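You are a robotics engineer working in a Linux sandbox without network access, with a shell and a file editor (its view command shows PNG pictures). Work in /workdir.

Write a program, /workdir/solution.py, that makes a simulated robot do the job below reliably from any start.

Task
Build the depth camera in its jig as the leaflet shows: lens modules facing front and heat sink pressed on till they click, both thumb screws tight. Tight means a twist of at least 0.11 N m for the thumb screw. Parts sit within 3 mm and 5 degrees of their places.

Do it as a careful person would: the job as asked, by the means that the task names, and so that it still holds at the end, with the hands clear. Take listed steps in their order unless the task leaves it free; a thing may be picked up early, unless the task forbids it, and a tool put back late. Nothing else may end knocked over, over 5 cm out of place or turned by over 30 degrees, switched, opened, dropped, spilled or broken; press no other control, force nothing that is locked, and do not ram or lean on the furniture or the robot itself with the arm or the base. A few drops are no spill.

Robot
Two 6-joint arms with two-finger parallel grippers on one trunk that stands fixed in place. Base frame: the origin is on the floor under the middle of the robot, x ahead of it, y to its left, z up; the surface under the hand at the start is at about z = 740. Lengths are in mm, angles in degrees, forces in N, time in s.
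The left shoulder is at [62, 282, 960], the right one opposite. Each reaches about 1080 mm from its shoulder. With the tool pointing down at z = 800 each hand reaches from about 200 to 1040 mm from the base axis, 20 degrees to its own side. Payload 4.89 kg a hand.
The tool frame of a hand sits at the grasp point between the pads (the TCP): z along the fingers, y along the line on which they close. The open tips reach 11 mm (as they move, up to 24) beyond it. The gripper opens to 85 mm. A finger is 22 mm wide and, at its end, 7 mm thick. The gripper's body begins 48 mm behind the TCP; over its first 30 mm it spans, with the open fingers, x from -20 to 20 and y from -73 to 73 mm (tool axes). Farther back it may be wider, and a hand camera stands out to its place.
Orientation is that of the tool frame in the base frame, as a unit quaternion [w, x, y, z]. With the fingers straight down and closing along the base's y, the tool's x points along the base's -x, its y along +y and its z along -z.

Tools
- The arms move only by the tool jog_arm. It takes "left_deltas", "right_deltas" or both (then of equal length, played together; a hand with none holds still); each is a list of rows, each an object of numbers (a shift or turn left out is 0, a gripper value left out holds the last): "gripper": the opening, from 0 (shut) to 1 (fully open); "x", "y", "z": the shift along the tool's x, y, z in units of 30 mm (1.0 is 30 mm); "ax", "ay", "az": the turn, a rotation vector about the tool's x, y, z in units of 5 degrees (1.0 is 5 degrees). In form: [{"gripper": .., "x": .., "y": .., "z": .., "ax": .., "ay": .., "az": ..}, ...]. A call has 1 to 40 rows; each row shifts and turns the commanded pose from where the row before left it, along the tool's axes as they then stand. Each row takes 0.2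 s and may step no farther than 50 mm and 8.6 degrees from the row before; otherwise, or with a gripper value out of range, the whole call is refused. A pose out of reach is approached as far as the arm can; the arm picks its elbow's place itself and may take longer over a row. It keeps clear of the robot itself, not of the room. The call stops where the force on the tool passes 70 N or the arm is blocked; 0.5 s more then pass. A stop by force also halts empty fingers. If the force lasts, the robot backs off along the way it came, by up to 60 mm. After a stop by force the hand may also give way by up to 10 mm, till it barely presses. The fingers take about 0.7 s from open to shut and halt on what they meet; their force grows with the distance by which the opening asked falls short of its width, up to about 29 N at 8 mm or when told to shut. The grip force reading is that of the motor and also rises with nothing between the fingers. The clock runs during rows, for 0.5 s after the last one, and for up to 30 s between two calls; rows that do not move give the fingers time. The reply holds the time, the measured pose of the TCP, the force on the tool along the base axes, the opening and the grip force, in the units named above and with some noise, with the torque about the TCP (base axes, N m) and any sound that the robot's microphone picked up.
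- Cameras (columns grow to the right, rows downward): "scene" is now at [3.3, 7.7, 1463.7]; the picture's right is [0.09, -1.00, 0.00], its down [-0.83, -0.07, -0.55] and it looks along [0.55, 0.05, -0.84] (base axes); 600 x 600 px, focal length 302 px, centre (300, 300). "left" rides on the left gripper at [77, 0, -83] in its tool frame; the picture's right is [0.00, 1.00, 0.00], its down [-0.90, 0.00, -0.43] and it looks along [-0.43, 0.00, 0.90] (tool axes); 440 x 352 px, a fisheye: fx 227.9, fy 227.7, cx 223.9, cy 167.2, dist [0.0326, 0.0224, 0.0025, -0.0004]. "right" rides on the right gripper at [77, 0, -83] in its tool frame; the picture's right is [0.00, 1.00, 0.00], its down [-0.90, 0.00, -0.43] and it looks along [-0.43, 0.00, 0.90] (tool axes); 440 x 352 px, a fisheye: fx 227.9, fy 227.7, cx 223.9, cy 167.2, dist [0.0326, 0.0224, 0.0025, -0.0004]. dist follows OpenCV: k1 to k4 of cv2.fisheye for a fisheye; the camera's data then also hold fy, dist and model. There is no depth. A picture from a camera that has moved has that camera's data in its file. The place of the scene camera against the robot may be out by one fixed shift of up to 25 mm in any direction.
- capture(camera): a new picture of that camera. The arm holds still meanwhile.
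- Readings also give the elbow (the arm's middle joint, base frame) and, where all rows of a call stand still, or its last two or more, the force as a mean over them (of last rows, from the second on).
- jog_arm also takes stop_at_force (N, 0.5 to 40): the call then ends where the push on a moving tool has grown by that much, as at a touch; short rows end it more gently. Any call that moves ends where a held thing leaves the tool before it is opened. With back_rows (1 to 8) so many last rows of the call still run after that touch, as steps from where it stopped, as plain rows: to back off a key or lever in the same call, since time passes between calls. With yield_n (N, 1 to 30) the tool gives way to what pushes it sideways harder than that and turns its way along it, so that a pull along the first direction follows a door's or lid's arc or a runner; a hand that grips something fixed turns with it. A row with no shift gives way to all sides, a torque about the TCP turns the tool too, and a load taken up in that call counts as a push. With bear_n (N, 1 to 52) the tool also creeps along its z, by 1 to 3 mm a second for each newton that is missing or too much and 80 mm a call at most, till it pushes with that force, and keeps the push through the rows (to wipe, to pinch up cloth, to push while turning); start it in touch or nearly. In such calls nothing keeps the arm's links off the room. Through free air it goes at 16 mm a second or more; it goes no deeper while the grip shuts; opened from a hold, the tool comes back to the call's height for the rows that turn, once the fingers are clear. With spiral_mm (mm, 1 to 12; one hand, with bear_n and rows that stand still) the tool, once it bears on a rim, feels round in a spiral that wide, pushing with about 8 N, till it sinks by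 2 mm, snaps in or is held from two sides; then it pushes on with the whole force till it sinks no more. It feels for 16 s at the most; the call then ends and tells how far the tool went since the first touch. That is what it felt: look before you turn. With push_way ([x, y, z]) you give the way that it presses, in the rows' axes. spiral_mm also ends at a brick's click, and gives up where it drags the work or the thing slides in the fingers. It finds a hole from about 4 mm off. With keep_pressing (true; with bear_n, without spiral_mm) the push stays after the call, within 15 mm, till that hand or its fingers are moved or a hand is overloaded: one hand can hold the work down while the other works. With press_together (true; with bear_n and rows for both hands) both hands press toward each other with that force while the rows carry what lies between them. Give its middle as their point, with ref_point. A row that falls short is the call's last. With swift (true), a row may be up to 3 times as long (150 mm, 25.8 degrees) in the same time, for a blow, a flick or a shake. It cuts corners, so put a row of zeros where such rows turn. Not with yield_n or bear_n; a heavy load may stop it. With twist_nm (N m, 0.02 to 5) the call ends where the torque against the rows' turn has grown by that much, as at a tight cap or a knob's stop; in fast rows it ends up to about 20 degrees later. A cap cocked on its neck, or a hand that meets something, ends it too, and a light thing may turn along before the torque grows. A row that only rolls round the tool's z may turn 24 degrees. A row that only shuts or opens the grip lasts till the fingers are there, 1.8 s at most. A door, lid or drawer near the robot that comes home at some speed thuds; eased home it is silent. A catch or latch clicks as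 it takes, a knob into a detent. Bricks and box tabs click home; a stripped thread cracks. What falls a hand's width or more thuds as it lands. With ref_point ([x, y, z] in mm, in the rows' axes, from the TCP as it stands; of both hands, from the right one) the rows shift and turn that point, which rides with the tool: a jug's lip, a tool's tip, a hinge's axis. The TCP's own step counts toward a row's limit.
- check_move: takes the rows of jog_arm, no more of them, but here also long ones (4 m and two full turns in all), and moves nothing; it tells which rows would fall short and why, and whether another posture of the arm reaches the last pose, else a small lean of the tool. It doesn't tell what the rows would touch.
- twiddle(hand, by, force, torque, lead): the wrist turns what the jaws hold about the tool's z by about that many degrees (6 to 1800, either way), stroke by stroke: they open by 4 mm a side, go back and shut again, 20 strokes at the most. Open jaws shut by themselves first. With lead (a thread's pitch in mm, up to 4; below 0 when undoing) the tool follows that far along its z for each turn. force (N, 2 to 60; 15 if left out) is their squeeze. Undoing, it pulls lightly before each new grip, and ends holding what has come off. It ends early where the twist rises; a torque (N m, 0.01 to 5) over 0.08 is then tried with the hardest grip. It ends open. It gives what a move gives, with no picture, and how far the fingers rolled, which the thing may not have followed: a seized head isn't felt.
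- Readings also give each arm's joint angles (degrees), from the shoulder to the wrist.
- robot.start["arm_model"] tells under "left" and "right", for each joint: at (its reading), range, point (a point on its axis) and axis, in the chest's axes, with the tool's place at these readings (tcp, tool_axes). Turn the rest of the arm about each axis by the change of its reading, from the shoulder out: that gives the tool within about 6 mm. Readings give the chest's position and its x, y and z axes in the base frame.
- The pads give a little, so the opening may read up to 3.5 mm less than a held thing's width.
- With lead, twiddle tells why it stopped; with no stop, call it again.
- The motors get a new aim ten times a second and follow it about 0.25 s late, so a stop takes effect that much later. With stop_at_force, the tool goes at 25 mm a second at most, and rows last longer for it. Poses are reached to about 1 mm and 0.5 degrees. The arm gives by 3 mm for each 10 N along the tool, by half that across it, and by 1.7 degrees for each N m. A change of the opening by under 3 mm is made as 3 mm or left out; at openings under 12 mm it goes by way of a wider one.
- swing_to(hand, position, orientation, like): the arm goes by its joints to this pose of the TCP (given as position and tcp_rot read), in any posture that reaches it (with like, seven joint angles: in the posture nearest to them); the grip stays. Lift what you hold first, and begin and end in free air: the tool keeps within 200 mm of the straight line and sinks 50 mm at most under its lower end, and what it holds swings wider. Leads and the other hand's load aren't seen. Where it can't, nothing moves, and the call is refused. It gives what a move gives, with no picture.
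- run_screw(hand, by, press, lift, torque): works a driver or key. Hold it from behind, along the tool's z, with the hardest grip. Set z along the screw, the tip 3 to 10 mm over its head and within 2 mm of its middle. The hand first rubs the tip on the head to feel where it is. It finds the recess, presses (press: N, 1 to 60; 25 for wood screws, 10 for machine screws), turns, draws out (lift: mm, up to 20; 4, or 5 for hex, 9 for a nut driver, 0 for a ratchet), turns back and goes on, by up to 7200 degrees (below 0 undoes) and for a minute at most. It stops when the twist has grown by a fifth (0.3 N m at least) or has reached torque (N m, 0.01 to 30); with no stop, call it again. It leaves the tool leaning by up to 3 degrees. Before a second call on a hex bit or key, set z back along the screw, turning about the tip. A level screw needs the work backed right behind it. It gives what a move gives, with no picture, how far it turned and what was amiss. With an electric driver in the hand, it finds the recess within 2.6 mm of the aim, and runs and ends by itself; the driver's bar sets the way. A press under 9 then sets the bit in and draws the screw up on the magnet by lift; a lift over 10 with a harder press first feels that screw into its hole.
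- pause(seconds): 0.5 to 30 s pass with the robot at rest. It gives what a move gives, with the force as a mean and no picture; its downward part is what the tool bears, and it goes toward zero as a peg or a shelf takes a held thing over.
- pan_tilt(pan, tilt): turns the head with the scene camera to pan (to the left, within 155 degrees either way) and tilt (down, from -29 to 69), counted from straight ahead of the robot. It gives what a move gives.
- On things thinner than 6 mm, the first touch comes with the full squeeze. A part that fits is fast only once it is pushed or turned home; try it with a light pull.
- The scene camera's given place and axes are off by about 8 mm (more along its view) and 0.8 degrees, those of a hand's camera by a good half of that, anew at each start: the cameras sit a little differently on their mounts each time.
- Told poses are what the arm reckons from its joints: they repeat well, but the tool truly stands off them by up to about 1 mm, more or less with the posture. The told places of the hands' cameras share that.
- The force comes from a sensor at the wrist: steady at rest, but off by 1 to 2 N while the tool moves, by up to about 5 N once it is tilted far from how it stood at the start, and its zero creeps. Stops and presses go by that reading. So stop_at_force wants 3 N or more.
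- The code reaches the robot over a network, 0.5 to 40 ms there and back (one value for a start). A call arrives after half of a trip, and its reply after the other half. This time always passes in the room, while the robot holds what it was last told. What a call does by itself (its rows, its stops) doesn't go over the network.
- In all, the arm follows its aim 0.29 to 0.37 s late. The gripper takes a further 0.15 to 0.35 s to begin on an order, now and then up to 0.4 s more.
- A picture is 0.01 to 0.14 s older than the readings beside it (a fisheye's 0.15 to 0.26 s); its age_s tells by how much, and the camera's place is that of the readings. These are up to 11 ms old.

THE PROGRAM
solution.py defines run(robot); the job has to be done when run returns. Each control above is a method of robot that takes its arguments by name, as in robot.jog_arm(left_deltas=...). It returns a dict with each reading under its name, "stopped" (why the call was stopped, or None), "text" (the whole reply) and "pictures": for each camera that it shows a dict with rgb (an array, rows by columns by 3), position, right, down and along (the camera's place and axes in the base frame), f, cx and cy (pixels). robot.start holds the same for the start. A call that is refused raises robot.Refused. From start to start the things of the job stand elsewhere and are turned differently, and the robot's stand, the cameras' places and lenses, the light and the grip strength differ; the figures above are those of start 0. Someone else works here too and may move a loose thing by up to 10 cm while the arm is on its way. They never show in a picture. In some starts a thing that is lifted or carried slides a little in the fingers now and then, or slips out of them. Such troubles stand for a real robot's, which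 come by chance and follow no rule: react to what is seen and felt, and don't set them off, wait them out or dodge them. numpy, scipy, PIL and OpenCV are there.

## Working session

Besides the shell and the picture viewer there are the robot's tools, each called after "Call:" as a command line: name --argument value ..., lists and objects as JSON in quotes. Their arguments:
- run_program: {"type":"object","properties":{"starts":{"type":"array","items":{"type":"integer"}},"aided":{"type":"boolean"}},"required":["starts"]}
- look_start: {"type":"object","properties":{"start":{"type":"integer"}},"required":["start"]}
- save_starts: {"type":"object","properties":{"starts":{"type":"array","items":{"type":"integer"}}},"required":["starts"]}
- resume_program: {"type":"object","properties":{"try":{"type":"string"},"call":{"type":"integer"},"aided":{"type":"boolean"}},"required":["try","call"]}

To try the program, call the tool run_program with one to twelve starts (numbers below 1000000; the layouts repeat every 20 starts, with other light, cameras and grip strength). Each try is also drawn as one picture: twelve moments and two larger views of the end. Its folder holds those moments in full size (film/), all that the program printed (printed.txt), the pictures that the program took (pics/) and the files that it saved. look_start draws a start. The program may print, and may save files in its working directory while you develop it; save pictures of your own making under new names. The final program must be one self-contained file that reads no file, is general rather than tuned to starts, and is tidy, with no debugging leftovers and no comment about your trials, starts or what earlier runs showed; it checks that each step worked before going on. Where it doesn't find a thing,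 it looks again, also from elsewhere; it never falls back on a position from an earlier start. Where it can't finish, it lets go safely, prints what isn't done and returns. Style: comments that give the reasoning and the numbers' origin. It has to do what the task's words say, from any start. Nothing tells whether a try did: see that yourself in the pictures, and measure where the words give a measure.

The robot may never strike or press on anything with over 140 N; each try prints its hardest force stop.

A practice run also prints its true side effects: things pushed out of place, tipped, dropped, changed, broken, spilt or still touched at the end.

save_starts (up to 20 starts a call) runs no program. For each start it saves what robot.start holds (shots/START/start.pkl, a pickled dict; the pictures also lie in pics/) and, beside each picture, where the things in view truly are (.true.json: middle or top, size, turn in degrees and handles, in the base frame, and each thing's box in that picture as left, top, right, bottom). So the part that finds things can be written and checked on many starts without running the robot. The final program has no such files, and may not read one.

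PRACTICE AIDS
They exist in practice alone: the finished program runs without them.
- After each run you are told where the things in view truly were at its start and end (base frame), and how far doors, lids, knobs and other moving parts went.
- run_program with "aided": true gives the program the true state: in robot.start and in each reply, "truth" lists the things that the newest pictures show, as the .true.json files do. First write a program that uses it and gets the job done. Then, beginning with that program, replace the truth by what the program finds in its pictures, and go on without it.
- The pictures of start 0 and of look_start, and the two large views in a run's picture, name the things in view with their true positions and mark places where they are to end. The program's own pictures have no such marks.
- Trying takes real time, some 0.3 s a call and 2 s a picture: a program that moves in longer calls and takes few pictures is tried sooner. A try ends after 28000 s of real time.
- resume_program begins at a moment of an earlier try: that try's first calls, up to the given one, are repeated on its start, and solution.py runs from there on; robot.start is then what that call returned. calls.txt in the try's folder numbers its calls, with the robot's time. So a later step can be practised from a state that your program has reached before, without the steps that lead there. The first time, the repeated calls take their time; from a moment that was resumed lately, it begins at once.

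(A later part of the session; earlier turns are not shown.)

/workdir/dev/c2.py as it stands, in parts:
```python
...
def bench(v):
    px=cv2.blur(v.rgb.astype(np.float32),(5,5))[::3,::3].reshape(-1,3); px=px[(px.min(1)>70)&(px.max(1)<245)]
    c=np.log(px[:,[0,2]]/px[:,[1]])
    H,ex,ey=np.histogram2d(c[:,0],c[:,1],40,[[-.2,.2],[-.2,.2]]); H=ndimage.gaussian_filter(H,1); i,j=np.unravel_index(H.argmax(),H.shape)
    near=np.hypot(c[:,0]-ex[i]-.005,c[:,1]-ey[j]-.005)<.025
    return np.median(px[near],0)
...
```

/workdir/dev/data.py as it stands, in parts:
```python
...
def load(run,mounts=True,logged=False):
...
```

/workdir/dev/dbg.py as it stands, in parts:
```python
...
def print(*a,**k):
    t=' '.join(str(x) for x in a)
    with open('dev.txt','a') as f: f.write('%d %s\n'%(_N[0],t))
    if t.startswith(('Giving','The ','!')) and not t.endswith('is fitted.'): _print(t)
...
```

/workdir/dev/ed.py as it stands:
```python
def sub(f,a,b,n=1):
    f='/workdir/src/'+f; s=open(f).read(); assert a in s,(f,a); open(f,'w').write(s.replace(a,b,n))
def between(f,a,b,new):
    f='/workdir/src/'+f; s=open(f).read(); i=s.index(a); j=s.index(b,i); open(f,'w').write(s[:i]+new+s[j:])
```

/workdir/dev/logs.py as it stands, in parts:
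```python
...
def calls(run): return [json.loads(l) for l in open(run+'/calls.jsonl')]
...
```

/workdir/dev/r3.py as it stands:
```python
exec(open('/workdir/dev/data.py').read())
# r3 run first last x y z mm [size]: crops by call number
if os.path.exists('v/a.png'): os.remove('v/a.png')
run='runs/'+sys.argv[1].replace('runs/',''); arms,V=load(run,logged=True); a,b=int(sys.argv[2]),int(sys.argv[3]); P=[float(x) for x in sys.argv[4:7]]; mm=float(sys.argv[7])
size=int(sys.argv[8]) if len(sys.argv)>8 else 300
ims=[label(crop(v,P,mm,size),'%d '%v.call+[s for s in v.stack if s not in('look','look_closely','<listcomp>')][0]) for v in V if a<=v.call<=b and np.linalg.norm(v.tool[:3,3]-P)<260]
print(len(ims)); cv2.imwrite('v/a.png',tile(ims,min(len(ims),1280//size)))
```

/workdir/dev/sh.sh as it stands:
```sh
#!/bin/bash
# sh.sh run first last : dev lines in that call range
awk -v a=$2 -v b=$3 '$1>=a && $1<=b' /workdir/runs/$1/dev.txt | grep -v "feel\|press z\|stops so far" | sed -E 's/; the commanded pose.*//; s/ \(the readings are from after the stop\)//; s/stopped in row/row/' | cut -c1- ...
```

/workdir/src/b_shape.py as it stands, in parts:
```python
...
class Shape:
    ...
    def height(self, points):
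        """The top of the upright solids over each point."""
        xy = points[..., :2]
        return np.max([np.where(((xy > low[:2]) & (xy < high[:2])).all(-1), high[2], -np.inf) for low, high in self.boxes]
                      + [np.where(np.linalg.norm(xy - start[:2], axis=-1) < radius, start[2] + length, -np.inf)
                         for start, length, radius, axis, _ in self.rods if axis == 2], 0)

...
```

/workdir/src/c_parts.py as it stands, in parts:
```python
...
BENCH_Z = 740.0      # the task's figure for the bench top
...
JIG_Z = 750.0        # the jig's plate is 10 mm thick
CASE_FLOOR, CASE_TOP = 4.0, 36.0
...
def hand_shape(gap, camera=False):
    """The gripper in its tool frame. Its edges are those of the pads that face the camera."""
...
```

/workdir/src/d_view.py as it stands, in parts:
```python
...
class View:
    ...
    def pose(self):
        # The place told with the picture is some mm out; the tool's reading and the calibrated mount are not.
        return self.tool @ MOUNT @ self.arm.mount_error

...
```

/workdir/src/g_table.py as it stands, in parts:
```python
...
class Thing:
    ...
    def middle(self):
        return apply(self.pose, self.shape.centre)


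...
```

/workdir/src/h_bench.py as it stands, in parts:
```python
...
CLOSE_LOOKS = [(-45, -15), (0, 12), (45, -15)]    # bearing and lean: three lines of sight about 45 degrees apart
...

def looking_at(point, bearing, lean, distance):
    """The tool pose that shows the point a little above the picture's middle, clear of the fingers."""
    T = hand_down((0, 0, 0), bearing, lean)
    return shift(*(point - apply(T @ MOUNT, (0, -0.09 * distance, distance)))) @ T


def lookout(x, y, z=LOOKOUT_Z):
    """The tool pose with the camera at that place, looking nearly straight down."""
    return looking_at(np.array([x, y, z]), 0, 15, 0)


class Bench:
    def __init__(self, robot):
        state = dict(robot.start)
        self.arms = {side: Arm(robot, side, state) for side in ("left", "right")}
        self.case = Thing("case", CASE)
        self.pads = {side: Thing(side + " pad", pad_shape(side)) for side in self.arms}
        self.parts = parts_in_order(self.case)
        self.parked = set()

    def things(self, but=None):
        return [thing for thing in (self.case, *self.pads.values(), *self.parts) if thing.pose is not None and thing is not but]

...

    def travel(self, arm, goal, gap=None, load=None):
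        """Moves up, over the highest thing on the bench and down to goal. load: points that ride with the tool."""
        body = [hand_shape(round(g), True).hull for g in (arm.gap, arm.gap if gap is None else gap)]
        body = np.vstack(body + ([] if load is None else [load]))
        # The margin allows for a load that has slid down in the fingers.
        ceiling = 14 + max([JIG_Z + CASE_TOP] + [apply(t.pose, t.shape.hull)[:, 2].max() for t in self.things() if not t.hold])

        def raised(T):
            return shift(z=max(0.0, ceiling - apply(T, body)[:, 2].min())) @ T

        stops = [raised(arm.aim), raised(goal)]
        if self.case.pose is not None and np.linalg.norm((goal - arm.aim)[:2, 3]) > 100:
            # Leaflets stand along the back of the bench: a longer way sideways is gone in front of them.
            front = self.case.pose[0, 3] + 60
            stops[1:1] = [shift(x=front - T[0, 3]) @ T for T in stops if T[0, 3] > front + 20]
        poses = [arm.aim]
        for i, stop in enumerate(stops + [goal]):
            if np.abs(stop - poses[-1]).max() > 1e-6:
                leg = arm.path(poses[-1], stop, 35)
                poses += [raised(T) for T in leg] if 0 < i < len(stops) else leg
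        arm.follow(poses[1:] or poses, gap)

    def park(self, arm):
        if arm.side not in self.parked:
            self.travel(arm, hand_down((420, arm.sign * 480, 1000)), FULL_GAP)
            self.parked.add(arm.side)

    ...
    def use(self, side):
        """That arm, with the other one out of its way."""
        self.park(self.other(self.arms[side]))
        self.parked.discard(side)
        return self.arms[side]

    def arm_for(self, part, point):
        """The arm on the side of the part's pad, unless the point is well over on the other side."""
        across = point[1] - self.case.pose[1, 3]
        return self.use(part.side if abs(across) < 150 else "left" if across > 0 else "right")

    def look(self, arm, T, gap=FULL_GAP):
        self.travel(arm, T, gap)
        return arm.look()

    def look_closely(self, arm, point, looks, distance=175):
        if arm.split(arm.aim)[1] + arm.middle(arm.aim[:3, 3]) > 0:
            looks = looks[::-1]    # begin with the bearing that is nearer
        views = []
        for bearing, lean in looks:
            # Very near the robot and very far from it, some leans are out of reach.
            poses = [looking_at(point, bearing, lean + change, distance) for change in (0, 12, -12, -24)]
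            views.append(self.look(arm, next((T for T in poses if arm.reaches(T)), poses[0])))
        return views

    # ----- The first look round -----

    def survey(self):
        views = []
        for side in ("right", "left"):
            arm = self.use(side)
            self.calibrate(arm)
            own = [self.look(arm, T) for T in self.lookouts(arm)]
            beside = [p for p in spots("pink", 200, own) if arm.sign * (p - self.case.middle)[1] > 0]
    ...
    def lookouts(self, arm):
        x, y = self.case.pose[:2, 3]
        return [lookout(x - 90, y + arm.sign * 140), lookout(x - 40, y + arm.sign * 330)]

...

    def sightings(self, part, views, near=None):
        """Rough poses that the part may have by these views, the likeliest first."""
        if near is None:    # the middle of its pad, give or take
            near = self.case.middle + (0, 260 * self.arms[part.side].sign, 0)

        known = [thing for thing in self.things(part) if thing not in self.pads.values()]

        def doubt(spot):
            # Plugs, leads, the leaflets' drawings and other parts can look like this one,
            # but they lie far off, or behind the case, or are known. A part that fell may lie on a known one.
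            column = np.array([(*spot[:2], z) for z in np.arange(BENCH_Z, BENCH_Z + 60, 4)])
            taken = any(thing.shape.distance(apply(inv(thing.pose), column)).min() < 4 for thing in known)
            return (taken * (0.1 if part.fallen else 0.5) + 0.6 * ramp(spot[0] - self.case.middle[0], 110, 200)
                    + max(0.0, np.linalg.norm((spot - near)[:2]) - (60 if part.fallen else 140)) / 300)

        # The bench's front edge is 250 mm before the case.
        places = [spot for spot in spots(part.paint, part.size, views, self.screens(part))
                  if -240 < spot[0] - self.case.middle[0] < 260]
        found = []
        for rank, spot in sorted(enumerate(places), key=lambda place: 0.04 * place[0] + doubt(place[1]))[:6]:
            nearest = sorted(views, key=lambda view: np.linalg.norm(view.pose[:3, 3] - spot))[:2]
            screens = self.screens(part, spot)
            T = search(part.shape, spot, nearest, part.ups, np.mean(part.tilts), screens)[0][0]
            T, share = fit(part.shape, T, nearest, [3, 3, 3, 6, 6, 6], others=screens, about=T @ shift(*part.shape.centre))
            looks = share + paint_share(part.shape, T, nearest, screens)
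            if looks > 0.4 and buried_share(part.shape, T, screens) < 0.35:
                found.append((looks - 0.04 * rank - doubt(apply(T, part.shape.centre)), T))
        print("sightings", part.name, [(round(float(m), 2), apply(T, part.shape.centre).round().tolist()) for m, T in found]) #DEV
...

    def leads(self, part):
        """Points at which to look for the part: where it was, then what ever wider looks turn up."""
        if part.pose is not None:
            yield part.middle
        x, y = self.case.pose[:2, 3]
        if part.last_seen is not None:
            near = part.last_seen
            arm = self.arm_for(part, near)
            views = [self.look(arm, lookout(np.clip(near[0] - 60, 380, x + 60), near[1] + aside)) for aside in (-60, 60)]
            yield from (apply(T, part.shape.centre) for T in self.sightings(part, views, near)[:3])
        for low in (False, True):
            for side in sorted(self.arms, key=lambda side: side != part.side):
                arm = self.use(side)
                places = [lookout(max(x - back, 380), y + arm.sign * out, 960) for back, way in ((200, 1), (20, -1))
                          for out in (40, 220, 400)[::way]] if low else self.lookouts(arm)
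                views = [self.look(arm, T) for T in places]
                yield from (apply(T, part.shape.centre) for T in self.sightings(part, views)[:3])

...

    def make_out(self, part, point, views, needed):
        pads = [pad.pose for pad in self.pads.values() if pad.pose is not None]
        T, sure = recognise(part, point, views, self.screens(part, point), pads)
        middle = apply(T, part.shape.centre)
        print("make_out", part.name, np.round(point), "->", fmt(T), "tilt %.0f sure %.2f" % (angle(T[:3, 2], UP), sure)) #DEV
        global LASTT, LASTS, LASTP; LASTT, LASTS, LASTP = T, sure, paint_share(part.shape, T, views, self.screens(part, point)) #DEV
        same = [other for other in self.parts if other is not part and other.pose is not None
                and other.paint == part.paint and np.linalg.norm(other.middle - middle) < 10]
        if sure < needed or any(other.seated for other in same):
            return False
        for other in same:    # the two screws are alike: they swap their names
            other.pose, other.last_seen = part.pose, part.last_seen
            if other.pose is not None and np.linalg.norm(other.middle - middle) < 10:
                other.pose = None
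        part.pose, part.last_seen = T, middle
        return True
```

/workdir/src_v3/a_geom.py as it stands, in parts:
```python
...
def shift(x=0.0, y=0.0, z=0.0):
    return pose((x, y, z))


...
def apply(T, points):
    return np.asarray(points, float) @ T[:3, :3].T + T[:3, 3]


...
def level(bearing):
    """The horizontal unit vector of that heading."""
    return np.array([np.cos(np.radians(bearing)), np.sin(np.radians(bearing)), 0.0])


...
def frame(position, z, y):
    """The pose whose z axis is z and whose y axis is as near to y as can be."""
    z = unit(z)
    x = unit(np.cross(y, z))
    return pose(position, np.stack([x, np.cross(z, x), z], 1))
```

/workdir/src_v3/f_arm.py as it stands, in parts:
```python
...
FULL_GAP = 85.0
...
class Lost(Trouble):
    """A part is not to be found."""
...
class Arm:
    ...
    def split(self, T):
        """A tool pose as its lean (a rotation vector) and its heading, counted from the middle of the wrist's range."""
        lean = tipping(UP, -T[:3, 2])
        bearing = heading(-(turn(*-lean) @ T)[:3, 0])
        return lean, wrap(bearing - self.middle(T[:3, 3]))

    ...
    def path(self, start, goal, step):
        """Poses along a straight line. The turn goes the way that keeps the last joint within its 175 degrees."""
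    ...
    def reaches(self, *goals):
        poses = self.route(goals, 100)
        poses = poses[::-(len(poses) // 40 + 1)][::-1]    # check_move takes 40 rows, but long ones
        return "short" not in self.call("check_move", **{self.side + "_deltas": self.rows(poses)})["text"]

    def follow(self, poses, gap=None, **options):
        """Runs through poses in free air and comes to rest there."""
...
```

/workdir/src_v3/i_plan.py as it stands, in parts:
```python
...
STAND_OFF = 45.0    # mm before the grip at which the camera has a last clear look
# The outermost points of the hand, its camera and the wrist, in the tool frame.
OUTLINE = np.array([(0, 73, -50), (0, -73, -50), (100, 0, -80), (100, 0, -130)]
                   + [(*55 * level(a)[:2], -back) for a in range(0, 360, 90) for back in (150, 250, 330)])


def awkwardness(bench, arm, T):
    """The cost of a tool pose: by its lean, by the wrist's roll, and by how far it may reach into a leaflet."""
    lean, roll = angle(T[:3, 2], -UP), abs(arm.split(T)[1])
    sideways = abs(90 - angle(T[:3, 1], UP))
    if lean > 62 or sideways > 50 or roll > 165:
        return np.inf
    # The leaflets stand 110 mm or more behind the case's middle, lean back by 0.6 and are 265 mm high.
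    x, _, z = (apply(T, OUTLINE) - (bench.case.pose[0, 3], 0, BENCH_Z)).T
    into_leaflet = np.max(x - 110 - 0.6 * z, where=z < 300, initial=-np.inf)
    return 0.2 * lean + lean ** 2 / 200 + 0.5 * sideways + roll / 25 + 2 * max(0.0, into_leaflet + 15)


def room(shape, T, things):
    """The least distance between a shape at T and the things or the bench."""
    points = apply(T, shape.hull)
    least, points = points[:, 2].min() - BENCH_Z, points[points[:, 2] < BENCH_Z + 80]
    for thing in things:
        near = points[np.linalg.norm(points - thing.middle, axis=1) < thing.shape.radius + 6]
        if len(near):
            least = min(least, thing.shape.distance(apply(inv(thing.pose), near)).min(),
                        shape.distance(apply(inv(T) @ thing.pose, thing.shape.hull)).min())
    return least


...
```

View /workdir/v/a.png

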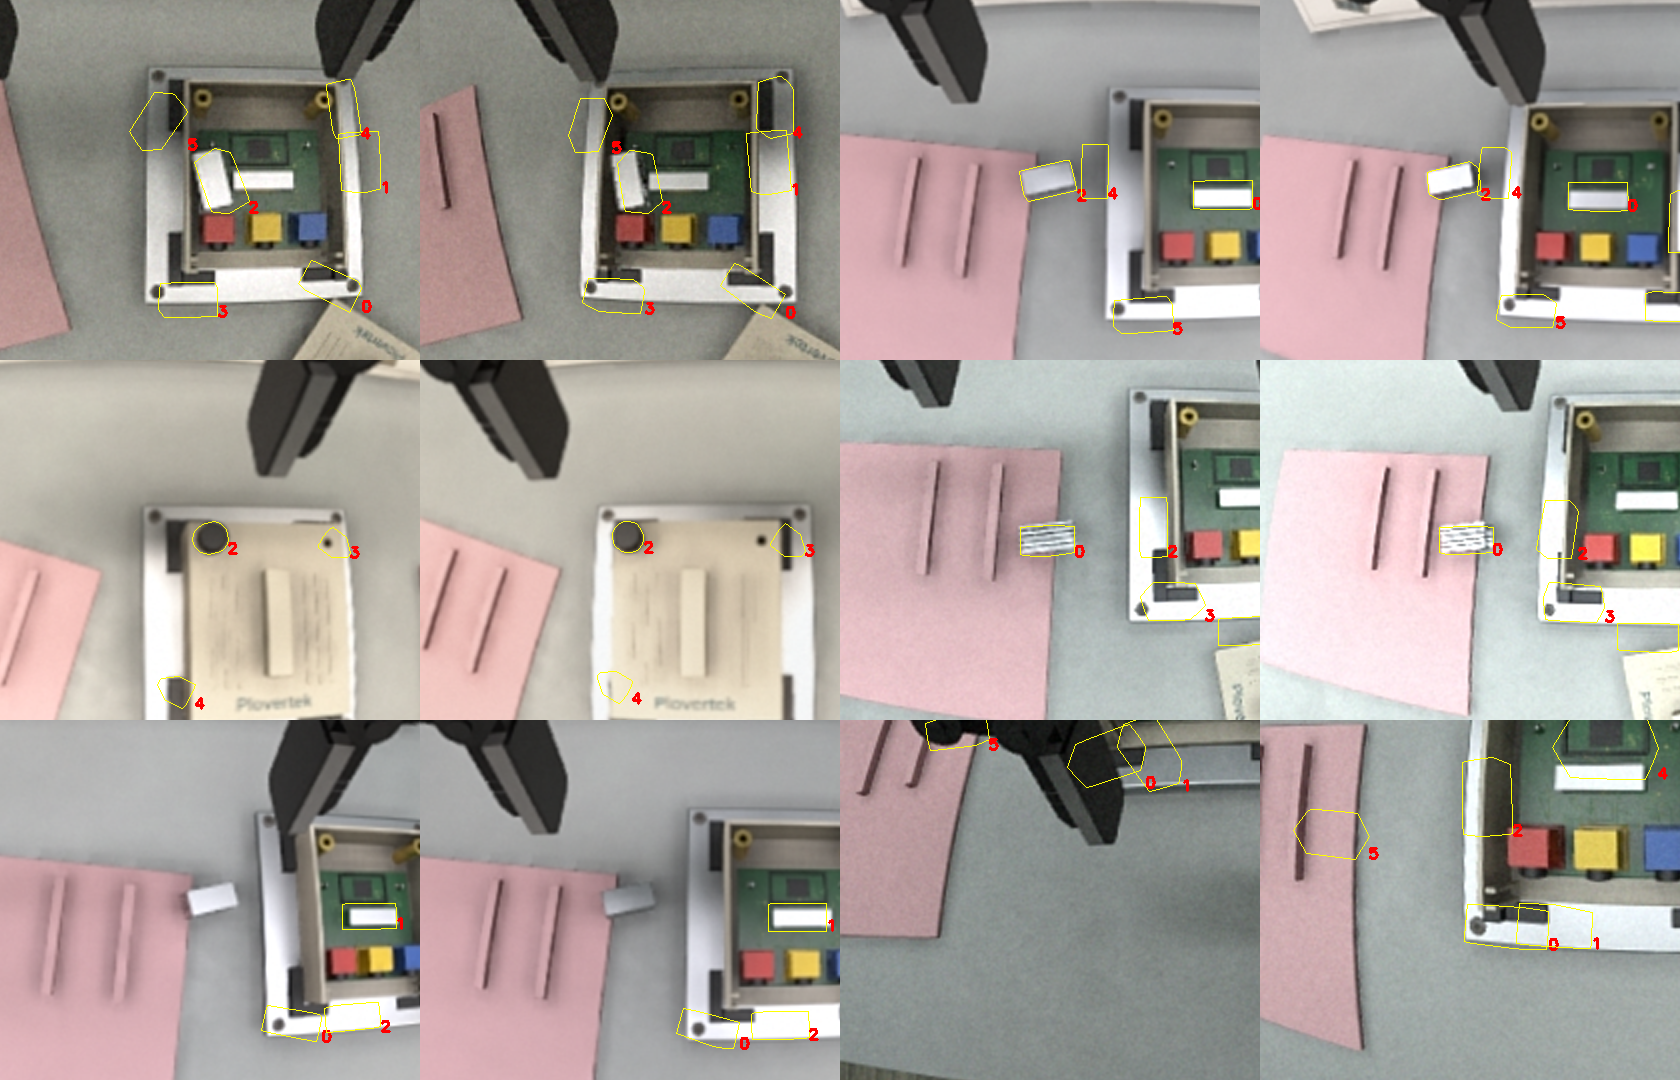

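```bash
cd /workdir && python3 - <<'E'
exec(open('/workdir/dev/ed.py').read())
between('i_plan.py','# The outermost points of the hand','def awkwardness','\n\n')
between('i_plan.py','    # The leaflets stand 110 mm','\n\ndef room','''    return 0.2 * lean + lean ** 2 / 200 + 0.5 * sideways + roll / 25 + 2 * max(0.0, bench.into_leaflet(T) + 15)
''')
sub('h_bench.py','''

def looking_at(''','''# The outermost points of the hand, its camera and the wrist, in the tool frame.
OUTLINE = np.array([(0, 73, -50), (0, -73, -50), (100, 0, -80), (100, 0, -130)]
                   + [(*55 * level(a)[:2], -back) for a in range(0, 360, 90) for back in (150, 250, 330)])


def looking_at(''')
between('h_bench.py','    def travel(self','    def park(self','''    def into_leaflet(self, T):
        """How far the hand may reach into a leaflet: they stand 110 mm or more behind the case's middle,
        lean back by 0.6 and are 265 mm high."""
        if self.case.pose is None:
            return -np.inf
        x, _, z = (apply(T, OUTLINE) - (self.case.pose[0, 3], 0, BENCH_Z)).T
        return np.max(x - 110 - 0.6 * z, where=z < 300, initial=-np.inf)

    def ceiling(self):
        """A height above all that is on the bench. Its margin allows for a load that has slid down in the fingers."""
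        rim = JIG_Z + CASE_TOP
        leaning = [rim + 0.6 * part.shape.radius for part in self.parts if part.fallen and part.pose is None]
        return 14 + max([rim] + leaning + [apply(t.pose, t.shape.hull)[:, 2].max() for t in self.things() if not t.hold])

    def travel(self, arm, goal, gap=None, load=None):
        """Moves up, over the highest thing on the bench and down to goal. load: points that ride with the tool."""
        body = [hand_shape(round(g), True).hull for g in (arm.gap, arm.gap if gap is None else gap)]
        body, ceiling = np.vstack(body + ([] if load is None else [load])), self.ceiling()
        stops = [raised(T, body, ceiling) for T in (arm.aim, goal)]
        if self.case.pose is not None and np.linalg.norm((goal - arm.aim)[:2, 3]) > 100:
            # Leaflets stand along the back of the bench: a longer way sideways is gone in front of them.
            front = self.case.pose[0, 3] + 60
            stops[1:1] = [shift(x=front - T[0, 3]) @ T for T in stops if T[0, 3] > front + 20]
        poses = [arm.aim]
        for i, stop in enumerate(stops + [goal]):
            if np.abs(stop - poses[-1]).max() > 1e-6:
                leg = arm.path(poses[-1], stop, 35)
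                poses += [raised(T, body, ceiling) for T in leg] if 0 < i < len(stops) else leg
        # Where a leaflet may be in the way, the arm goes slowly and stops at a touch.
        depths = [self.into_leaflet(T) for T in poses]
        arm.follow(poses[1:] or poses, gap, **{"stop_at_force": 10} if max(depths) > max(depths[0] + 1, 0) else {})

''')
between('h_bench.py','    def look_closely(self','    # ----- The first look','''    def look_closely(self, arm, point, looks):
        if arm.split(arm.aim)[1] + arm.middle(arm.aim[:3, 3]) > 0:
            looks = looks[::-1]    # begin with the bearing that is nearer
        views = []
        for bearing, lean in looks:
            # Some leans are out of reach, and near a leaflet the hand has to keep back.
            poses = [raised(looking_at(point, bearing, lean + change, distance), hand_shape(FULL_GAP, True).hull, self.ceiling())
                     for distance in (175, 230) for change in (0, 12, -12, -24)]
            poses.sort(key=lambda T: max(0.0, self.into_leaflet(T)))
            views.append(self.look(arm, next((T for T in poses if arm.reaches(T)), poses[0])))
        return views

''')
sub('h_bench.py','''class Bench:''','''def raised(T, body, height):
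    """The tool pose, lifted if need be until all points of the body are above that height."""
    return shift(z=max(0.0, height - apply(T, body)[:, 2].min())) @ T


class Bench:''')
sub('h_bench.py','def sightings(self, part, views, near=None):','def sightings(self, part, views, near=None, tried=()):')
sub('h_bench.py','''(60 if part.fallen else 140)) / 300)''','''(60 if part.fallen else 140)) / 300
                    + 0.2 * times_near(spot, tried))''')
sub('h_bench.py','doubt(place[1]))[:6]:','doubt(place[1]))[:10]:')
between('h_bench.py','    def leads(self','    def make_out(','''    def leads(self, part, tried):
        """Points at which to look for the part: where it was, then what ever wider looks turn up."""
        def sighted(arm, lookouts, near=None):
            views = [self.look(arm, T) for T in lookouts]
            return [apply(T, part.shape.centre) for T in self.sightings(part, views, near, tried)[:5]]

        if part.pose is not None:
            yield part.middle
        x, y = self.case.pose[:2, 3]
        near = part.last_seen
        for back, aside in [(60, 60), (110, 100)] if near is not None else []:
            places = [lookout(np.clip(near[0] - back, 380, x + 60), near[1] + way * aside) for way in (-1, 1)]
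            yield from sighted(self.arm_for(part, near), places, near)
            if part.fallen:    # it may have dropped into its seat
                yield apply(part.home, part.shape.centre)
        for low in (False, True):
            for side in sorted(self.arms, key=lambda side: side != part.side):
                arm = self.use(side)
                places = [lookout(max(x - back, 380), y + arm.sign * out, 960) for back, way in ((200, 1), (20, -1))
                          for out in (40, 220, 400)[::way]] if low else self.lookouts(arm)
                yield from sighted(arm, places)

    def find(self, part):
        """Measures how the part lies. Gives the arm that did so, which is the one to take it."""
        tried = []
        for point in self.leads(part, tried):
            # A place that turns up again may hold the part half hidden: look from other sides, and ask for less.
            arm, again = self.arm_for(part, point), times_near(point, tried)
            tried.append(point)
            if again > 2:
                continue
            try:
                views = self.look_closely(arm, point, [(b + (0, 50, -50)[again], lean + 5 * again) for b, lean in CLOSE_LOOKS])
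            except Trouble:    # something is in the way there
                tried.append(point)
                continue
            if self.make_out(part, point, views, part.sure - 0.04 * again):
                for other in self.parts:    # the fingers will have to get past its neighbours
                    if other is not part and not other.seated and other.pose is not None:
                        if np.linalg.norm(other.middle - part.middle) < other.shape.radius + part.shape.radius + 30:
                            self.make_out(other, other.middle, views, 0.7 * other.sure)
                return arm
            part.pose = None
        raise Lost(f"the {part.name} is nowhere to be seen")

''')
sub('h_bench.py','''class Bench:''','''def times_near(point, places):
    return sum(np.linalg.norm((point - place)[:2]) < 20 for place in places)


class Bench:''')
E
dev/sh.sh 020_start60 600 1100 210 | grep -v "sightings\|make_out.*sure 0.[0-3]" | head -70
```

```text
600 make_out face plate [ 556. -165.  761.] -> [553.8, -164.84, 760.3] [-0.0, -0.01, -93.58] tilt 0 sure 0.67
600 make_out cover [ 709. -136.  754.] -> [708.43, -136.15, 751.67] [3.43, 2.22, 173.21] tilt 3 sure 0.79
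601 plan face plate cost 5 open 18 seat pick [553.79, -164.84, 793.7] [123.24, -131.2, 0.01] lean 0 roll 73 end [638.87, 30.35, 803.09] [127.34, -127.22, 0.0] lean 0 roll 63 room 16.3
603 hover face plate [-0.45, -0.99, -0.0] [0.0, 0.0, 0.29] share 0.78 paint 0.88
605 gripped 4.0 32.2 [-0.02  0.32  0.89] missed [ 0.06  0.77 -0.1 ]
608 in hand face plate [-0.07, -0.06, -0.1] [-0.04, -0.2, -0.03] 0.67 paint 0.72 gap 4.0
608 base [0.36, 0.39, 0.0] [0.0, 0.0, -0.01] 0.81
610 lowered -0.20 aside [0.0, 0.0, 0.0] [0.0, 0.0, 0.0] dxy [0.11 0.43] F [0.8 0.6 0.9] [-0.02, 0.07, 0.01]
621 confirm face plate [0.09, 0.11, 0.73] [-0.01, 0.31, 0.15] beside 0.1 above 0.7 turned 0.3 share 0.67 paint 0.51
621 The face plate is fitted.
630 make_out cover [ 709. -136.  754.] -> [708.51, -136.06, 751.72] [3.87, 2.3, 173.31] tilt 3 sure 0.82
631 plan cover cost 7 open 29.5 seat pick [709.98, -133.44, 778.58] [-133.84, -119.17, 4.51] lean 3 roll -110 end [692.67, 30.4, 816.96] [0.08, -180.0, -0.0] lean 0 roll -25 room 8.2
633 hover cover [0.06, -0.13, -0.0] [-0.0, -0.0, -0.11] share 0.86 paint 0.90
635 gripped 16.0 36.0 [-0.69  0.55  0.95] missed [ 0.3   0.01 -0.09]
638 in hand cover [0.23, 0.02, 0.0] [-0.08, -0.25, 0.02] 0.66 paint 0.81 gap 16.0
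638 base [0.03, 0.17, 0.0] [-0.0, -0.0, 0.02] 0.79
640 lowered 0.53 aside [0.0, 0.0, 0.0] [0.0, 0.0, 0.0] dxy [0.24 0.12] F [-0.3 -0.3  2.5] [0.03, -0.13, 0.04]
651 confirm cover [0.13, 0.15, -0.01] [-0.05, 0.03, -0.2] beside 0.2 above -0.0 turned 0.2 share 0.82 paint 0.90
651 The cover is fitted.
660 make_out left thumb screw [ 674. -248.  756.] -> [673.44, -247.42, 754.84] [0.01, 0.0, -0.0] tilt 0 sure 0.62
660 make_out right thumb screw [ 636. -247.  750.] -> [633.83, -253.75, 754.0] [-45.18, 81.54, 45.18] tilt 90 sure 0.48
661 plan left thumb screw cost 2 open 31.6 seat pick [673.44, -247.42, 782.25] [-68.88, -166.29, -0.01] lean 0 roll -49 end [742.92, 70.15, 817.41] [46.36, -173.93, -0.0] lean 0 roll 3 room 6.1
663 hover left thumb screw [0.01, 0.23, -0.0] [-0.0, -0.0, -0.0] share 0.65 paint 0.79
665 gripped 17.6 35.8 [-0.21 -0.49  0.62] missed [-0.04  0.04 -0.24]
670 The left thumb screw: DROP row 9.
673    >> 1128.3 right hand out of reach, approached as far as the arm can: row 3 (row 3: joint 3 at its end (1 is at the shoulder); short by 31.0 mm and 0.0 degrees)
683 make_out left thumb screw [683. -56. 749.] -> [692.91, -63.61, 749.0] [-108.93, 31.62, 108.93] tilt 90 sure 0.51
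684 plan left thumb screw cost 238 open 31.6 rest pick [686.99, -59.86, 775.4] [-50.18, -172.86, -0.0] lean 0 roll -52 end [630.27, -143.42, 780.39] [127.28, -127.28, -0.0] lean 0 roll 76 room 1.3
686 hover left thumb screw [-0.0, -0.11, 0.13] [0.17, -0.0, -0.0] share 0.59 paint 0.83
688 gripped 16.0 13.4 [-0.59 -0.01  0.36] missed [ 0.55  0.03 -0.1 ]
692 The left thumb screw: the right arm stopped: row 4 (right hand): the held thing left the tool
705 make_out left thumb screw [672. -63. 744.] -> [671.96, -65.65, 754.5] [0.0, 180.0, -0.0] tilt 180 sure 0.59
706 plan left thumb screw cost 295 open 24.6 rest pick [657.02, -65.65, 769.37] [-0.0, 150.0, -0.0] lean 30 roll -20 end [686.67, -184.96, 768.84] [90.73, -90.73, 52.38] lean 60 roll 81 room -0.3
708 hover left thumb screw [0.15, -0.2, 0.0] [-0.0, -0.0, 0.0] share 0.69 paint 0.86
710 The left thumb screw: the right arm stopped: row 12 (right hand): the force on the tool changed by as much as was asked
719 make_out left thumb screw [672. -66. 752.] -> [671.85, -65.67, 754.64] [-0.0, 180.0, 0.0] tilt 180 sure 0.66
720 plan left thumb screw cost 294 open 24.6 rest pick [656.91, -65.67, 769.51] [0.0, 150.0, 0.0] lean 30 roll -20 end [686.67, -184.96, 768.84] [90.73, -90.73, 52.38] lean 60 roll 81 room -0.1
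722 hover left thumb screw [0.36, 0.02, 0.0] [-0.0, -0.0, -0.0] share 0.71 paint 0.85
724 The left thumb screw: the right arm stopped: row 11 (right hand): the force on the tool changed by as much as was asked
733 make_out left thumb screw [671. -66. 752.] -> [671.84, -65.62, 755.03] [-0.0, 179.99, 0.0] tilt 180 sure 0.61
734 plan left thumb screw cost 299 open 24.6 rest pick [686.77, -65.62, 769.9] [-173.87, -0.0, 46.57] lean 30 roll 161 end [686.67, -184.96, 768.97] [90.73, -90.73, 52.38] lean 60 roll 81 room 0.0
736 hover left thumb screw [-1.64, -0.07, 0.01] [0.0, -0.0, 0.0] share 0.72 paint 0.77
738 The left thumb screw: the right arm stopped: row 11 (right hand): the force on the tool changed by as much as was asked
747 make_out left thumb screw [673. -66. 753.] -> [672.14, -65.44, 754.35] [0.0, -180.0, 0.0] tilt 180 sure 0.64
748 plan left thumb screw cost 295 open 24.6 rest pick [657.21, -65.44, 769.22] [-0.0, 150.0, -0.0] lean 30 roll -20 end [686.67, -184.96, 768.84] [90.73, -90.73, 52.38] lean 60 roll 81 room -0.4
750 hover left thumb screw [-0.16, -0.03, -0.0] [0.0, -0.0, 0.0] share 0.70 paint 0.83
752 The left thumb screw: the right arm stopped: row 11 (right hand): the force on the tool changed by as much as was asked
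761 make_out left thumb screw [672. -65. 752.] -> [671.98, -65.61, 754.54] [0.0, 180.0, -0.0] tilt 180 sure 0.59
762 plan left thumb screw cost 294 open 24.6 rest pick [657.04, -65.61, 769.41] [-0.0, 150.0, -0.0] lean 30 roll -20 end [686.67, -184.96, 768.84] [90.73, -90.73, 52.38] lean 60 roll 81 room -0.2
764 hover left thumb screw [-0.26, -0.28, -0.0] [-0.0, -0.0, 0.0] share 0.70 paint 0.81
766 gripped 17.6 21.2 [-1.33  0.3   0.41] missed [0.07 0.31 0.53]
770 The left thumb screw: the right arm stopped: row 5 (right hand): the held thing left the tool
783 make_out left thumb screw [ 636. -252.  748.] -> [634.34, -253.47, 753.87] [-44.32, 75.85, 48.84] tilt 84 sure 0.45
784 plan left thumb screw cost 157 open 31.6 seat pick [642.72, -238.6, 776.76] [79.71, -136.41, 17.27] lean 24 roll 56 end [722.49, 64.73, 813.4] [-15.53, 119.21, 8.97] lean 60 roll -12 room 5.0
786 hover left thumb screw [0.18, 0.22, 1.81] [0.38, 0.0, -0.04] share 0.53 paint 0.68
788 gripped 17.6 21.1 [1.5  1.9  2.61] missed [-0.09  0.19 -0.22]
791 in hand left thumb screw [2.6, 0.18, 1.5] [-0.04, -0.13, 0.04] 0.28 paint 0.59 gap 17.6
791 base [-0.54, 0.76, 0.06] [-0.0, -0.0, -0.21] 0.50
793 lowered 2.39 aside [0.0, 0.0, 0.0] [0.0, 0.0, 0.0] dxy [0.7  0.25] F [0.5 0.4 0.7] [0.14, -0.41, -0.12]
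807    >> 1502.5 right hand out of reach, approached as far as the arm can: row 2 (row 2: joint 3 at its end (1 is at the shoulder); short by 7.0 mm and 0.0 degrees)
820 make_out left thumb screw [858.  47. 748.] -> [863.33, 48.81, 754.59] [-0.0, -179.99, -0.01] tilt 180 sure 0.67
944 nudge left thumb screw [841.13, 42.88, 785.13] [-23.49, 178.46, 0.0] [14.  4.  0.]
948 nudged None [-0.1  0.2  0.6] [855.1, 46.5, 784.9] [-23.57, 178.33, -0.18]
964 make_out left thumb screw [877.  52. 752.] -> [868.29, 50.21, 754.21] [-0.0, 180.0, 0.0] tilt 180 sure 0.67
1088 nudge left thumb screw [845.29, 50.21, 767.24] [0.0, 180.0, 0.0] [15.  0.  0.]
1092 nudged None [-0.3 -0.2  0.2] [859.0, 48.8, 767.1] [-0.18, 179.88, 0.54]
1096    >> 1618.7 right hand out of reach, approached as far as the arm can: row 1 (row 1: joint 3 at its end (1 is at the shoulder); short by 11.0 mm and 0.0 degrees)
```

```bash
cd /workdir && python3 - <<'E'
import json,collections,re
C=[json.loads(l) for l in open('runs/020_start60/calls.jsonl')]
c=collections.Counter(re.sub(r'\d+\.\d','N',x['text'])[:260] for x in C[820:944] if x['control']=='check_move')
for k,v in c.most_common(6): print(v,repr(k))
print(C[822]['text'])
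E
dev/sh.sh 020_start60 1096 1500 210 | grep -v "sightings\|make_out.*sure 0.[0-3]" | head -40; python3 dev/r3.py 020_start60 789 820 743 70 797 40 250
```

```text
30 'right hand would fall short: row 2, 3, 4, 5, 6, 7, 8, 9, 10, 11, 12, 13, 14, 15, 16 (row 2: joint 3 at its end (1 is at the shoulder); short by N mm and N degrees; another posture of the arm reaches the last pose)'
26 'right hand would fall short: row 2, 3, 4, 5, 6, 7, 8, 9, 10, 11, 12, 13, 14, 15, 16, 17, 18, 19, 20, 21, 22, 23, 24, 25 (row 2: joint 3 at its end (1 is at the shoulder); short by N mm and N degrees; another posture of the arm reaches the last pose)'
20 'right hand would fall short: row 2, 3, 4, 5, 6, 7, 8, 9, 10, 11, 12, 13, 14, 15, 16, 17, 18, 19, 20 (row 2: joint 3 at its end (1 is at the shoulder); short by N mm and N degrees; another posture of the arm reaches the last pose)'
11 'right hand would fall short: row 2, 3, 4, 5, 6, 7, 8, 9, 10, 11, 12, 13, 14, 15, 16, 17, 18, 19, 20, 21, 22 (row 2: joint 3 at its end (1 is at the shoulder); short by N mm and N degrees; another posture of the arm reaches the last pose)'
10 'right hand would fall short: row 3, 4, 5, 6, 7, 8, 9, 10, 11, 12, 13, 14, 15, 16, 17, 18, 19, 20, 21, 22, 28 (row 3: joint 3 at its end (1 is at the shoulder); short by N mm and N degrees; no clear posture reaches the last pose from here; it does with the tool'
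6 'right hand would fall short: row 3, 4, 5, 6, 7, 8, 9, 10, 11, 12, 13, 14, 15, 16, 17, 18, 19, 20, 21, 22, 23, 24 (row 3: joint 3 at its end (1 is at the shoulder); short by N mm and N degrees; another posture of the arm reaches the last pose)'
right hand would fall short: row 3, 4, 5, 6, 7, 8, 9, 10, 11, 12, 13, 14, 15, 16, 17, 18, 19, 20, 21, 22, 23, 24 (row 3: joint 3 at its end (1 is at the shoulder); short by 5.0 mm and 14.0 degrees; another posture of the arm reaches the last pose)
1096    >> 1618.7 right hand out of reach, approached as far as the arm can: row 1 (row 1: joint 3 at its end (1 is at the shoulder); short by 11.0 mm and 0.0 degrees)
1108 make_out left thumb screw [882.  49. 752.] -> [878.67, 49.1, 754.5] [-0.0, 180.0, 0.01] tilt 180 sure 0.61
1234 The left thumb screw: the fingers can't get at it.
1248 make_out left thumb screw [879.  49. 752.] -> [878.92, 49.03, 754.12] [-0.0, -180.0, -0.01] tilt 180 sure 0.64
1331 plan left thumb screw cost 306 open 31.6 rest pick [863.99, 49.03, 768.99] [0.0, 150.0, 0.01] lean 30 roll -22 end [686.67, -184.96, 768.84] [90.73, -90.73, 52.38] lean 60 roll 81 room -1.5
1333 hover left thumb screw [0.24, -0.05, 0.0] [-0.0, -0.0, 0.0] share 0.70 paint 0.82
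1335 gripped 17.6 20.8 [-1.26  0.3  -0.26] missed [-0.34  0.08  0.1 ]
1338 in hand left thumb screw [0.25, -0.05, 0.16] [-0.01, -0.3, 0.01] 0.39 paint 0.52 gap 17.6
1351 make_out left thumb screw [ 687. -201.  754.] -> [686.94, -198.97, 754.0] [69.45, 69.17, -69.45] tilt 90 sure 0.54
1352 plan left thumb screw cost 161 open 31.6 seat pick [686.86, -218.17, 775.14] [-110.65, -110.21, -29.64] lean 30 roll -96 end [722.49, 64.73, 813.4] [-15.53, 119.21, 8.97] lean 60 roll -12 room 3.5
1354 hover left thumb screw [0.0, 0.05, 1.82] [-0.25, 0.0, 0.0] share 0.61 paint 0.67
1356 gripped 17.6 20.8 [-1.95 -2.92 -2.46] missed [ 0.11 -0.21  0.02]
1359 in hand left thumb screw [0.22, 0.02, 0.19] [-0.0, -0.09, 0.0] 0.38 paint 0.50 gap 17.6
1359 base [-0.37, -0.2, 0.02] [-0.0, -0.0, -0.23] 0.51
1361 lowered 1.86 aside [0.0, 0.0, 0.0] [0.0, 0.0, 0.0] dxy [0.16 0.63] F [-0.4 -0.4 -0.4] [0.09, -0.39, -0.16]
1372 make_out left thumb screw [743.  71. 798.] -> [743.17, 70.77, 794.81] [0.01, -0.0, 0.0] tilt 0 sure 0.63
1374 hover left thumb screw [-0.79, 0.58, 0.0] [0.0, -0.0, -0.0] share 0.70 paint 0.82
1376 gripped 18.0 35.7 [0.28 0.   0.35] missed [ 0.43 -0.17  0.5 ]
1377    >> 1845.8 fingers rolled: 1050.0
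1377 twiddled z 30.10 dxy [0.08 0.65] None [ 0.39  0.19 -0.76] 2050.0
1378    >> 1907.6 fingers rolled: 900.0
1378 twiddled z 28.20 dxy [-0.72  0.95] None [0.89 0.1  0.39] 1150.0
1379    >> 1931.2 fingers rolled: 80.0
1379    >> 1931.2 stopped: the twist at the wrist rose to the torque asked for
1379 twiddled z 27.90 dxy [-0.82  0.55] the twist at the wrist rose to the torque asked for [ 0.13 -0.2  -0.54] 790.0
1389 base now [0.16, 0.02, -0.01] [-0.0, -0.0, -0.05] 0.74
1389 confirm left thumb screw [-0.09, 0.12, -0.06] [0.06, 0.01, -0.0] beside 0.1 above -0.1 turned 0.1 share 0.78 paint 0.82
1389 The left thumb screw is fitted.
1435 make_out right thumb screw [ 913. -416.  750.] -> [923.62, -418.55, 749.0] [119.83, 14.71, -119.85] tilt 90 sure 0.63
1439 plan right thumb screw cost 278 open 31.6 seat pick [898.72, -424.76, 767.67] [-16.47, 134.18, 6.82] lean 45 roll 24 end [755.89, -22.96, 819.87] [-52.38, -126.46, -21.7] lean 45 roll -65 room 2.6
1441 hover right thumb screw [-0.0, -0.28, -0.52] [0.1, -0.0, -0.0] share 0.75 paint 0.83
1443 gripped 17.6 21.1 [-2.17  0.12 -2.14] missed [ 0.64 -0.07  0.39]
1446 in hand right thumb screw [-0.27, -0.02, -0.13] [0.0, 0.28, 0.0] 0.58 paint 0.57 gap 17.6
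1446 base [-0.18, 0.16, 0.01] [-0.0, 0.0, 0.06] 0.76
1448 lowered 0.25 aside [0.0, 0.0, 0.0] [0.0, 0.0, 0.0] dxy [0.01 0.27] F [-0.7 -0.5  0.7] [0.55, -0.01, -0.4]
1459 make_out right thumb screw [743.  -9. 797.] -> [743.11, -9.43, 794.52] [0.01, -0.0, 0.0] tilt 0 sure 0.64
1461 hover right thumb screw [-0.51, 0.22, -0.0] [0.0, -0.0, -0.0] share 0.72 paint 0.82
1463 gripped 18.0 35.6 [0.36 0.58 0.  ] missed [ 0.41  0.37 -0.2 ]
1464    >> 2125.7 fingers rolled: 1040.0
1464 twiddled z 29.51 dxy [-0.29  0.05] None [ 0.03  0.33 -1.  ] 2060.0
9
```

View /workdir/v/a.png

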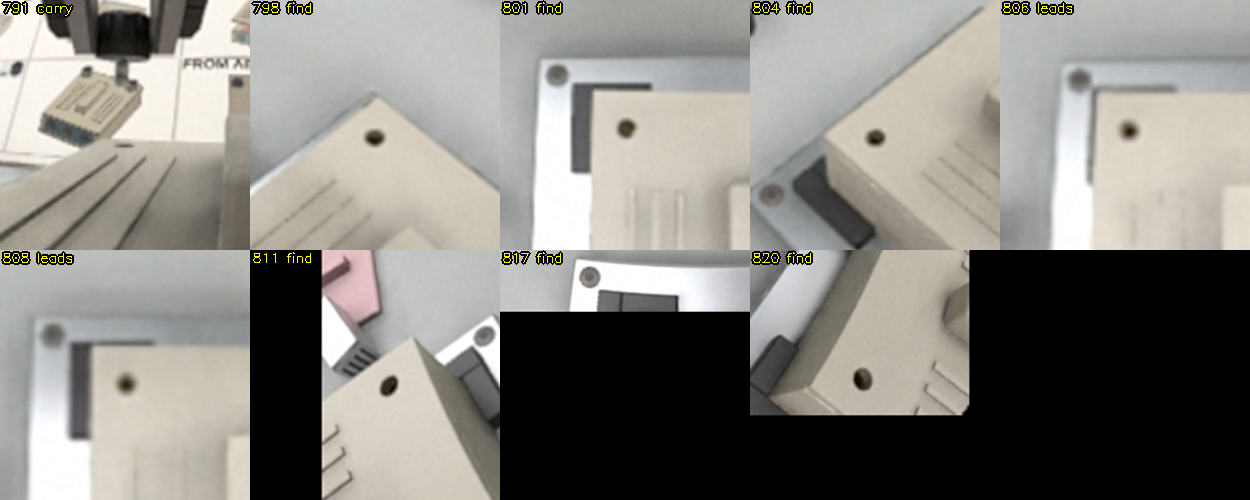

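```bash
cd /workdir && python3 - <<'E'
import json,collections,re
C=[json.loads(l) for l in open('runs/020_start60/calls.jsonl')]
last=None
for n in list(range(784,800))+list(range(800,822,3))+[942,946,950,964]:
    c=C[n]
    if c['control']=='check_move': continue
    print(n+1,c['control'],[round(x) for x in c['right_position']],c['right_finger_gap'],c.get('right_joint angles'),[([round(x) for x in t['centre']],round(t['tilt'])) for t in c.get('truth',[]) if t['name']=='thumb screw'],c['stack'][1:4])
import pickle
s=pickle.load(open('shots/0/start.pkl','rb')); m=s['arm_model']['right']; print({k:m[k] for k in m})
E
```

```text
785 jog_arm [652, -222, 817] 31.2 [12.9, 39.3, 0.0, 85.2, 107.5, 107.8, -45.0] [([635, -251, 754], 90), ([921, -419, 749], 90)] ['follow', '_follow2', 'travel']Traceback (most recent call last):
  File "<stdin>", line 7, in <module>
KeyError: 'right_position'
```

```bash
cd /workdir && python3 - <<'E'
import json,collections,re
C=[json.loads(l) for l in open('runs/020_start60/calls.jsonl')]
last=None
for n in list(range(786,798))+[818,819,944,946,950,963]:
    c=C[n]
    if c['control']=='check_move': continue
    print(n+1,c['control'],[round(x,1) for x in c.get('right_position',[])],c.get('right_finger_gap'),c.get('right_joint angles'),[(t['centre'],round(t['tilt'])) for t in c.get('truth',[]) if t['name']=='thumb screw' and t['centre'][1]>-300],c['stack'][1:3], c['stopped'] and c['stopped'][:40])
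import pickle,numpy as np
s=pickle.load(open('shots/0/start.pkl','rb')); m=s['arm_model']['right']
for k in m: print(k,np.round(m[k],2).tolist())
E
```

```text
787 jog_arm [643.6, -237.2, 776.6] 31.2 [11.8, 41.3, 0.0, 89.0, 113.4, 108.0, -45.6] [([635.0, -251.0, 754.0], 90)] ['follow', '_follow2'] None
788 jog_arm [643.6, -237.2, 776.7] 17.6 [11.8, 41.3, 0.0, 88.9, 113.4, 108.0, -45.6] [([635.0, -251.0, 754.0], 90)] ['grip', 'take_hold'] None
789 jog_arm [643.8, -237.1, 786.7] 17.6 [11.8, 40.4, 0.0, 88.7, 112.3, 108.0, -45.6] [([635.0, -251.0, 764.0], 90)] ['follow', '_follow2'] None
790 jog_arm [722.9, 65.2, 838.8] 17.6 [31.0, 55.4, 0.0, 91.3, 205.8, 104.1, 8.1] [([744.0, 71.0, 820.0], 6)] ['follow', '_follow2'] None
791 capture [] None None [([744.0, 71.0, 820.0], 6)] ['carry', 'insert'] None
792 jog_arm [724.0, 65.0, 830.9] 17.6 [30.9, 56.4, 0.0, 90.9, 206.4, 104.1, 8.1] [([745.0, 71.0, 812.0], 6)] ['follow', '_follow2'] None
793 jog_arm [724.3, 65.3, 818.7] 17.6 [30.9, 57.6, 0.0, 90.4, 206.7, 104.0, 8.3] [([743.0, 70.0, 801.0], 17)] ['lower', 'insert'] stopped in row 21 (right hand): the forc
794 jog_arm [724.0, 65.3, 818.2] 23.6 [30.9, 57.6, 0.0, 90.5, 206.7, 104.0, 8.3] [([864.0, 49.0, 751.0], 180)] ['grip', 'let_go'] None
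795 jog_arm [695.0, 57.3, 835.8] 23.6 [31.7, 53.7, 0.0, 96.2, 208.4, 104.6, 8.7] [([864.0, 49.0, 751.0], 180)] ['follow', '_follow2'] None
797 jog_arm [740.5, 66.0, 881.5] 85.2 [24.8, 46.5, 0.0, 67.8, 128.6, 84.9, -19.4] [([864.0, 49.0, 751.0], 180)] ['follow', '_follow2'] None
798 capture [] None None [([864.0, 49.0, 751.0], 180)] ['look', 'look_closely'] None
819 jog_arm [854.2, 51.9, 830.9] 85.2 [26.0, 74.2, 0.0, 18.7, 97.9, 103.9, 70.5] [([864.0, 49.0, 751.0], 180)] ['follow', '_follow2'] None
820 capture [] None None [([864.0, 49.0, 751.0], 180)] ['look', 'look_closely'] None
945 jog_arm [840.8, 42.6, 815.0] 0.0 [22.2, 72.9, 0.0, 21.1, 94.2, 90.1, 7.2] [([864.0, 49.0, 751.0], 180)] ['follow', '_follow2'] None
947 jog_arm [841.2, 42.7, 784.7] 0.0 [22.2, 74.1, 0.0, 23.1, 97.3, 90.1, 7.2] [([864.0, 49.0, 751.0], 180)] ['lower', 'nudge'] None
964 capture [] None None [([868.0, 50.0, 751.0], 180)] ['look', 'look_closely'] None
at [15.79, 8.69, 0.0, 98.72, 107.43, 90.0, 15.79]
range [[-170.0, 170.0], [-95.0, 112.0], [0.0, 0.0], [2.0, 164.0], [-66.0, 273.0], [-170.0, 170.0], [-175.0, 175.0]]
point [[60.0, -420.0, 0.0], [22.5, -287.2, 0.0], [22.5, -287.2, 0.0], [119.9, -395.8, 420.1], [479.8, -294.0, 302.8], [445.3, -171.8, 302.8], [541.6, -144.6, 202.9]]
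axis [[0.0, 0.0, 1.0], [-0.27, 0.96, 0.0], [0.0, 0.0, 0.0], [-0.27, 0.96, 0.0], [0.27, -0.96, 0.0], [-0.96, -0.27, -0.0], [0.0, 0.0, -1.0]]Traceback (most recent call last):
  File "<stdin>", line 10, in <module>
    return _wrapfunc(a, 'round', decimals=decimals, out=out)
    return _wrapit(obj, method, *args, **kwds)
    result = getattr(arr, method)(*args, **kwds)
numpy._core._exceptions._UFuncOutputCastingError: Cannot cast ufunc 'multiply' output from dtype('float64') to dtype('bool') with casting rule 'same_kind'
```

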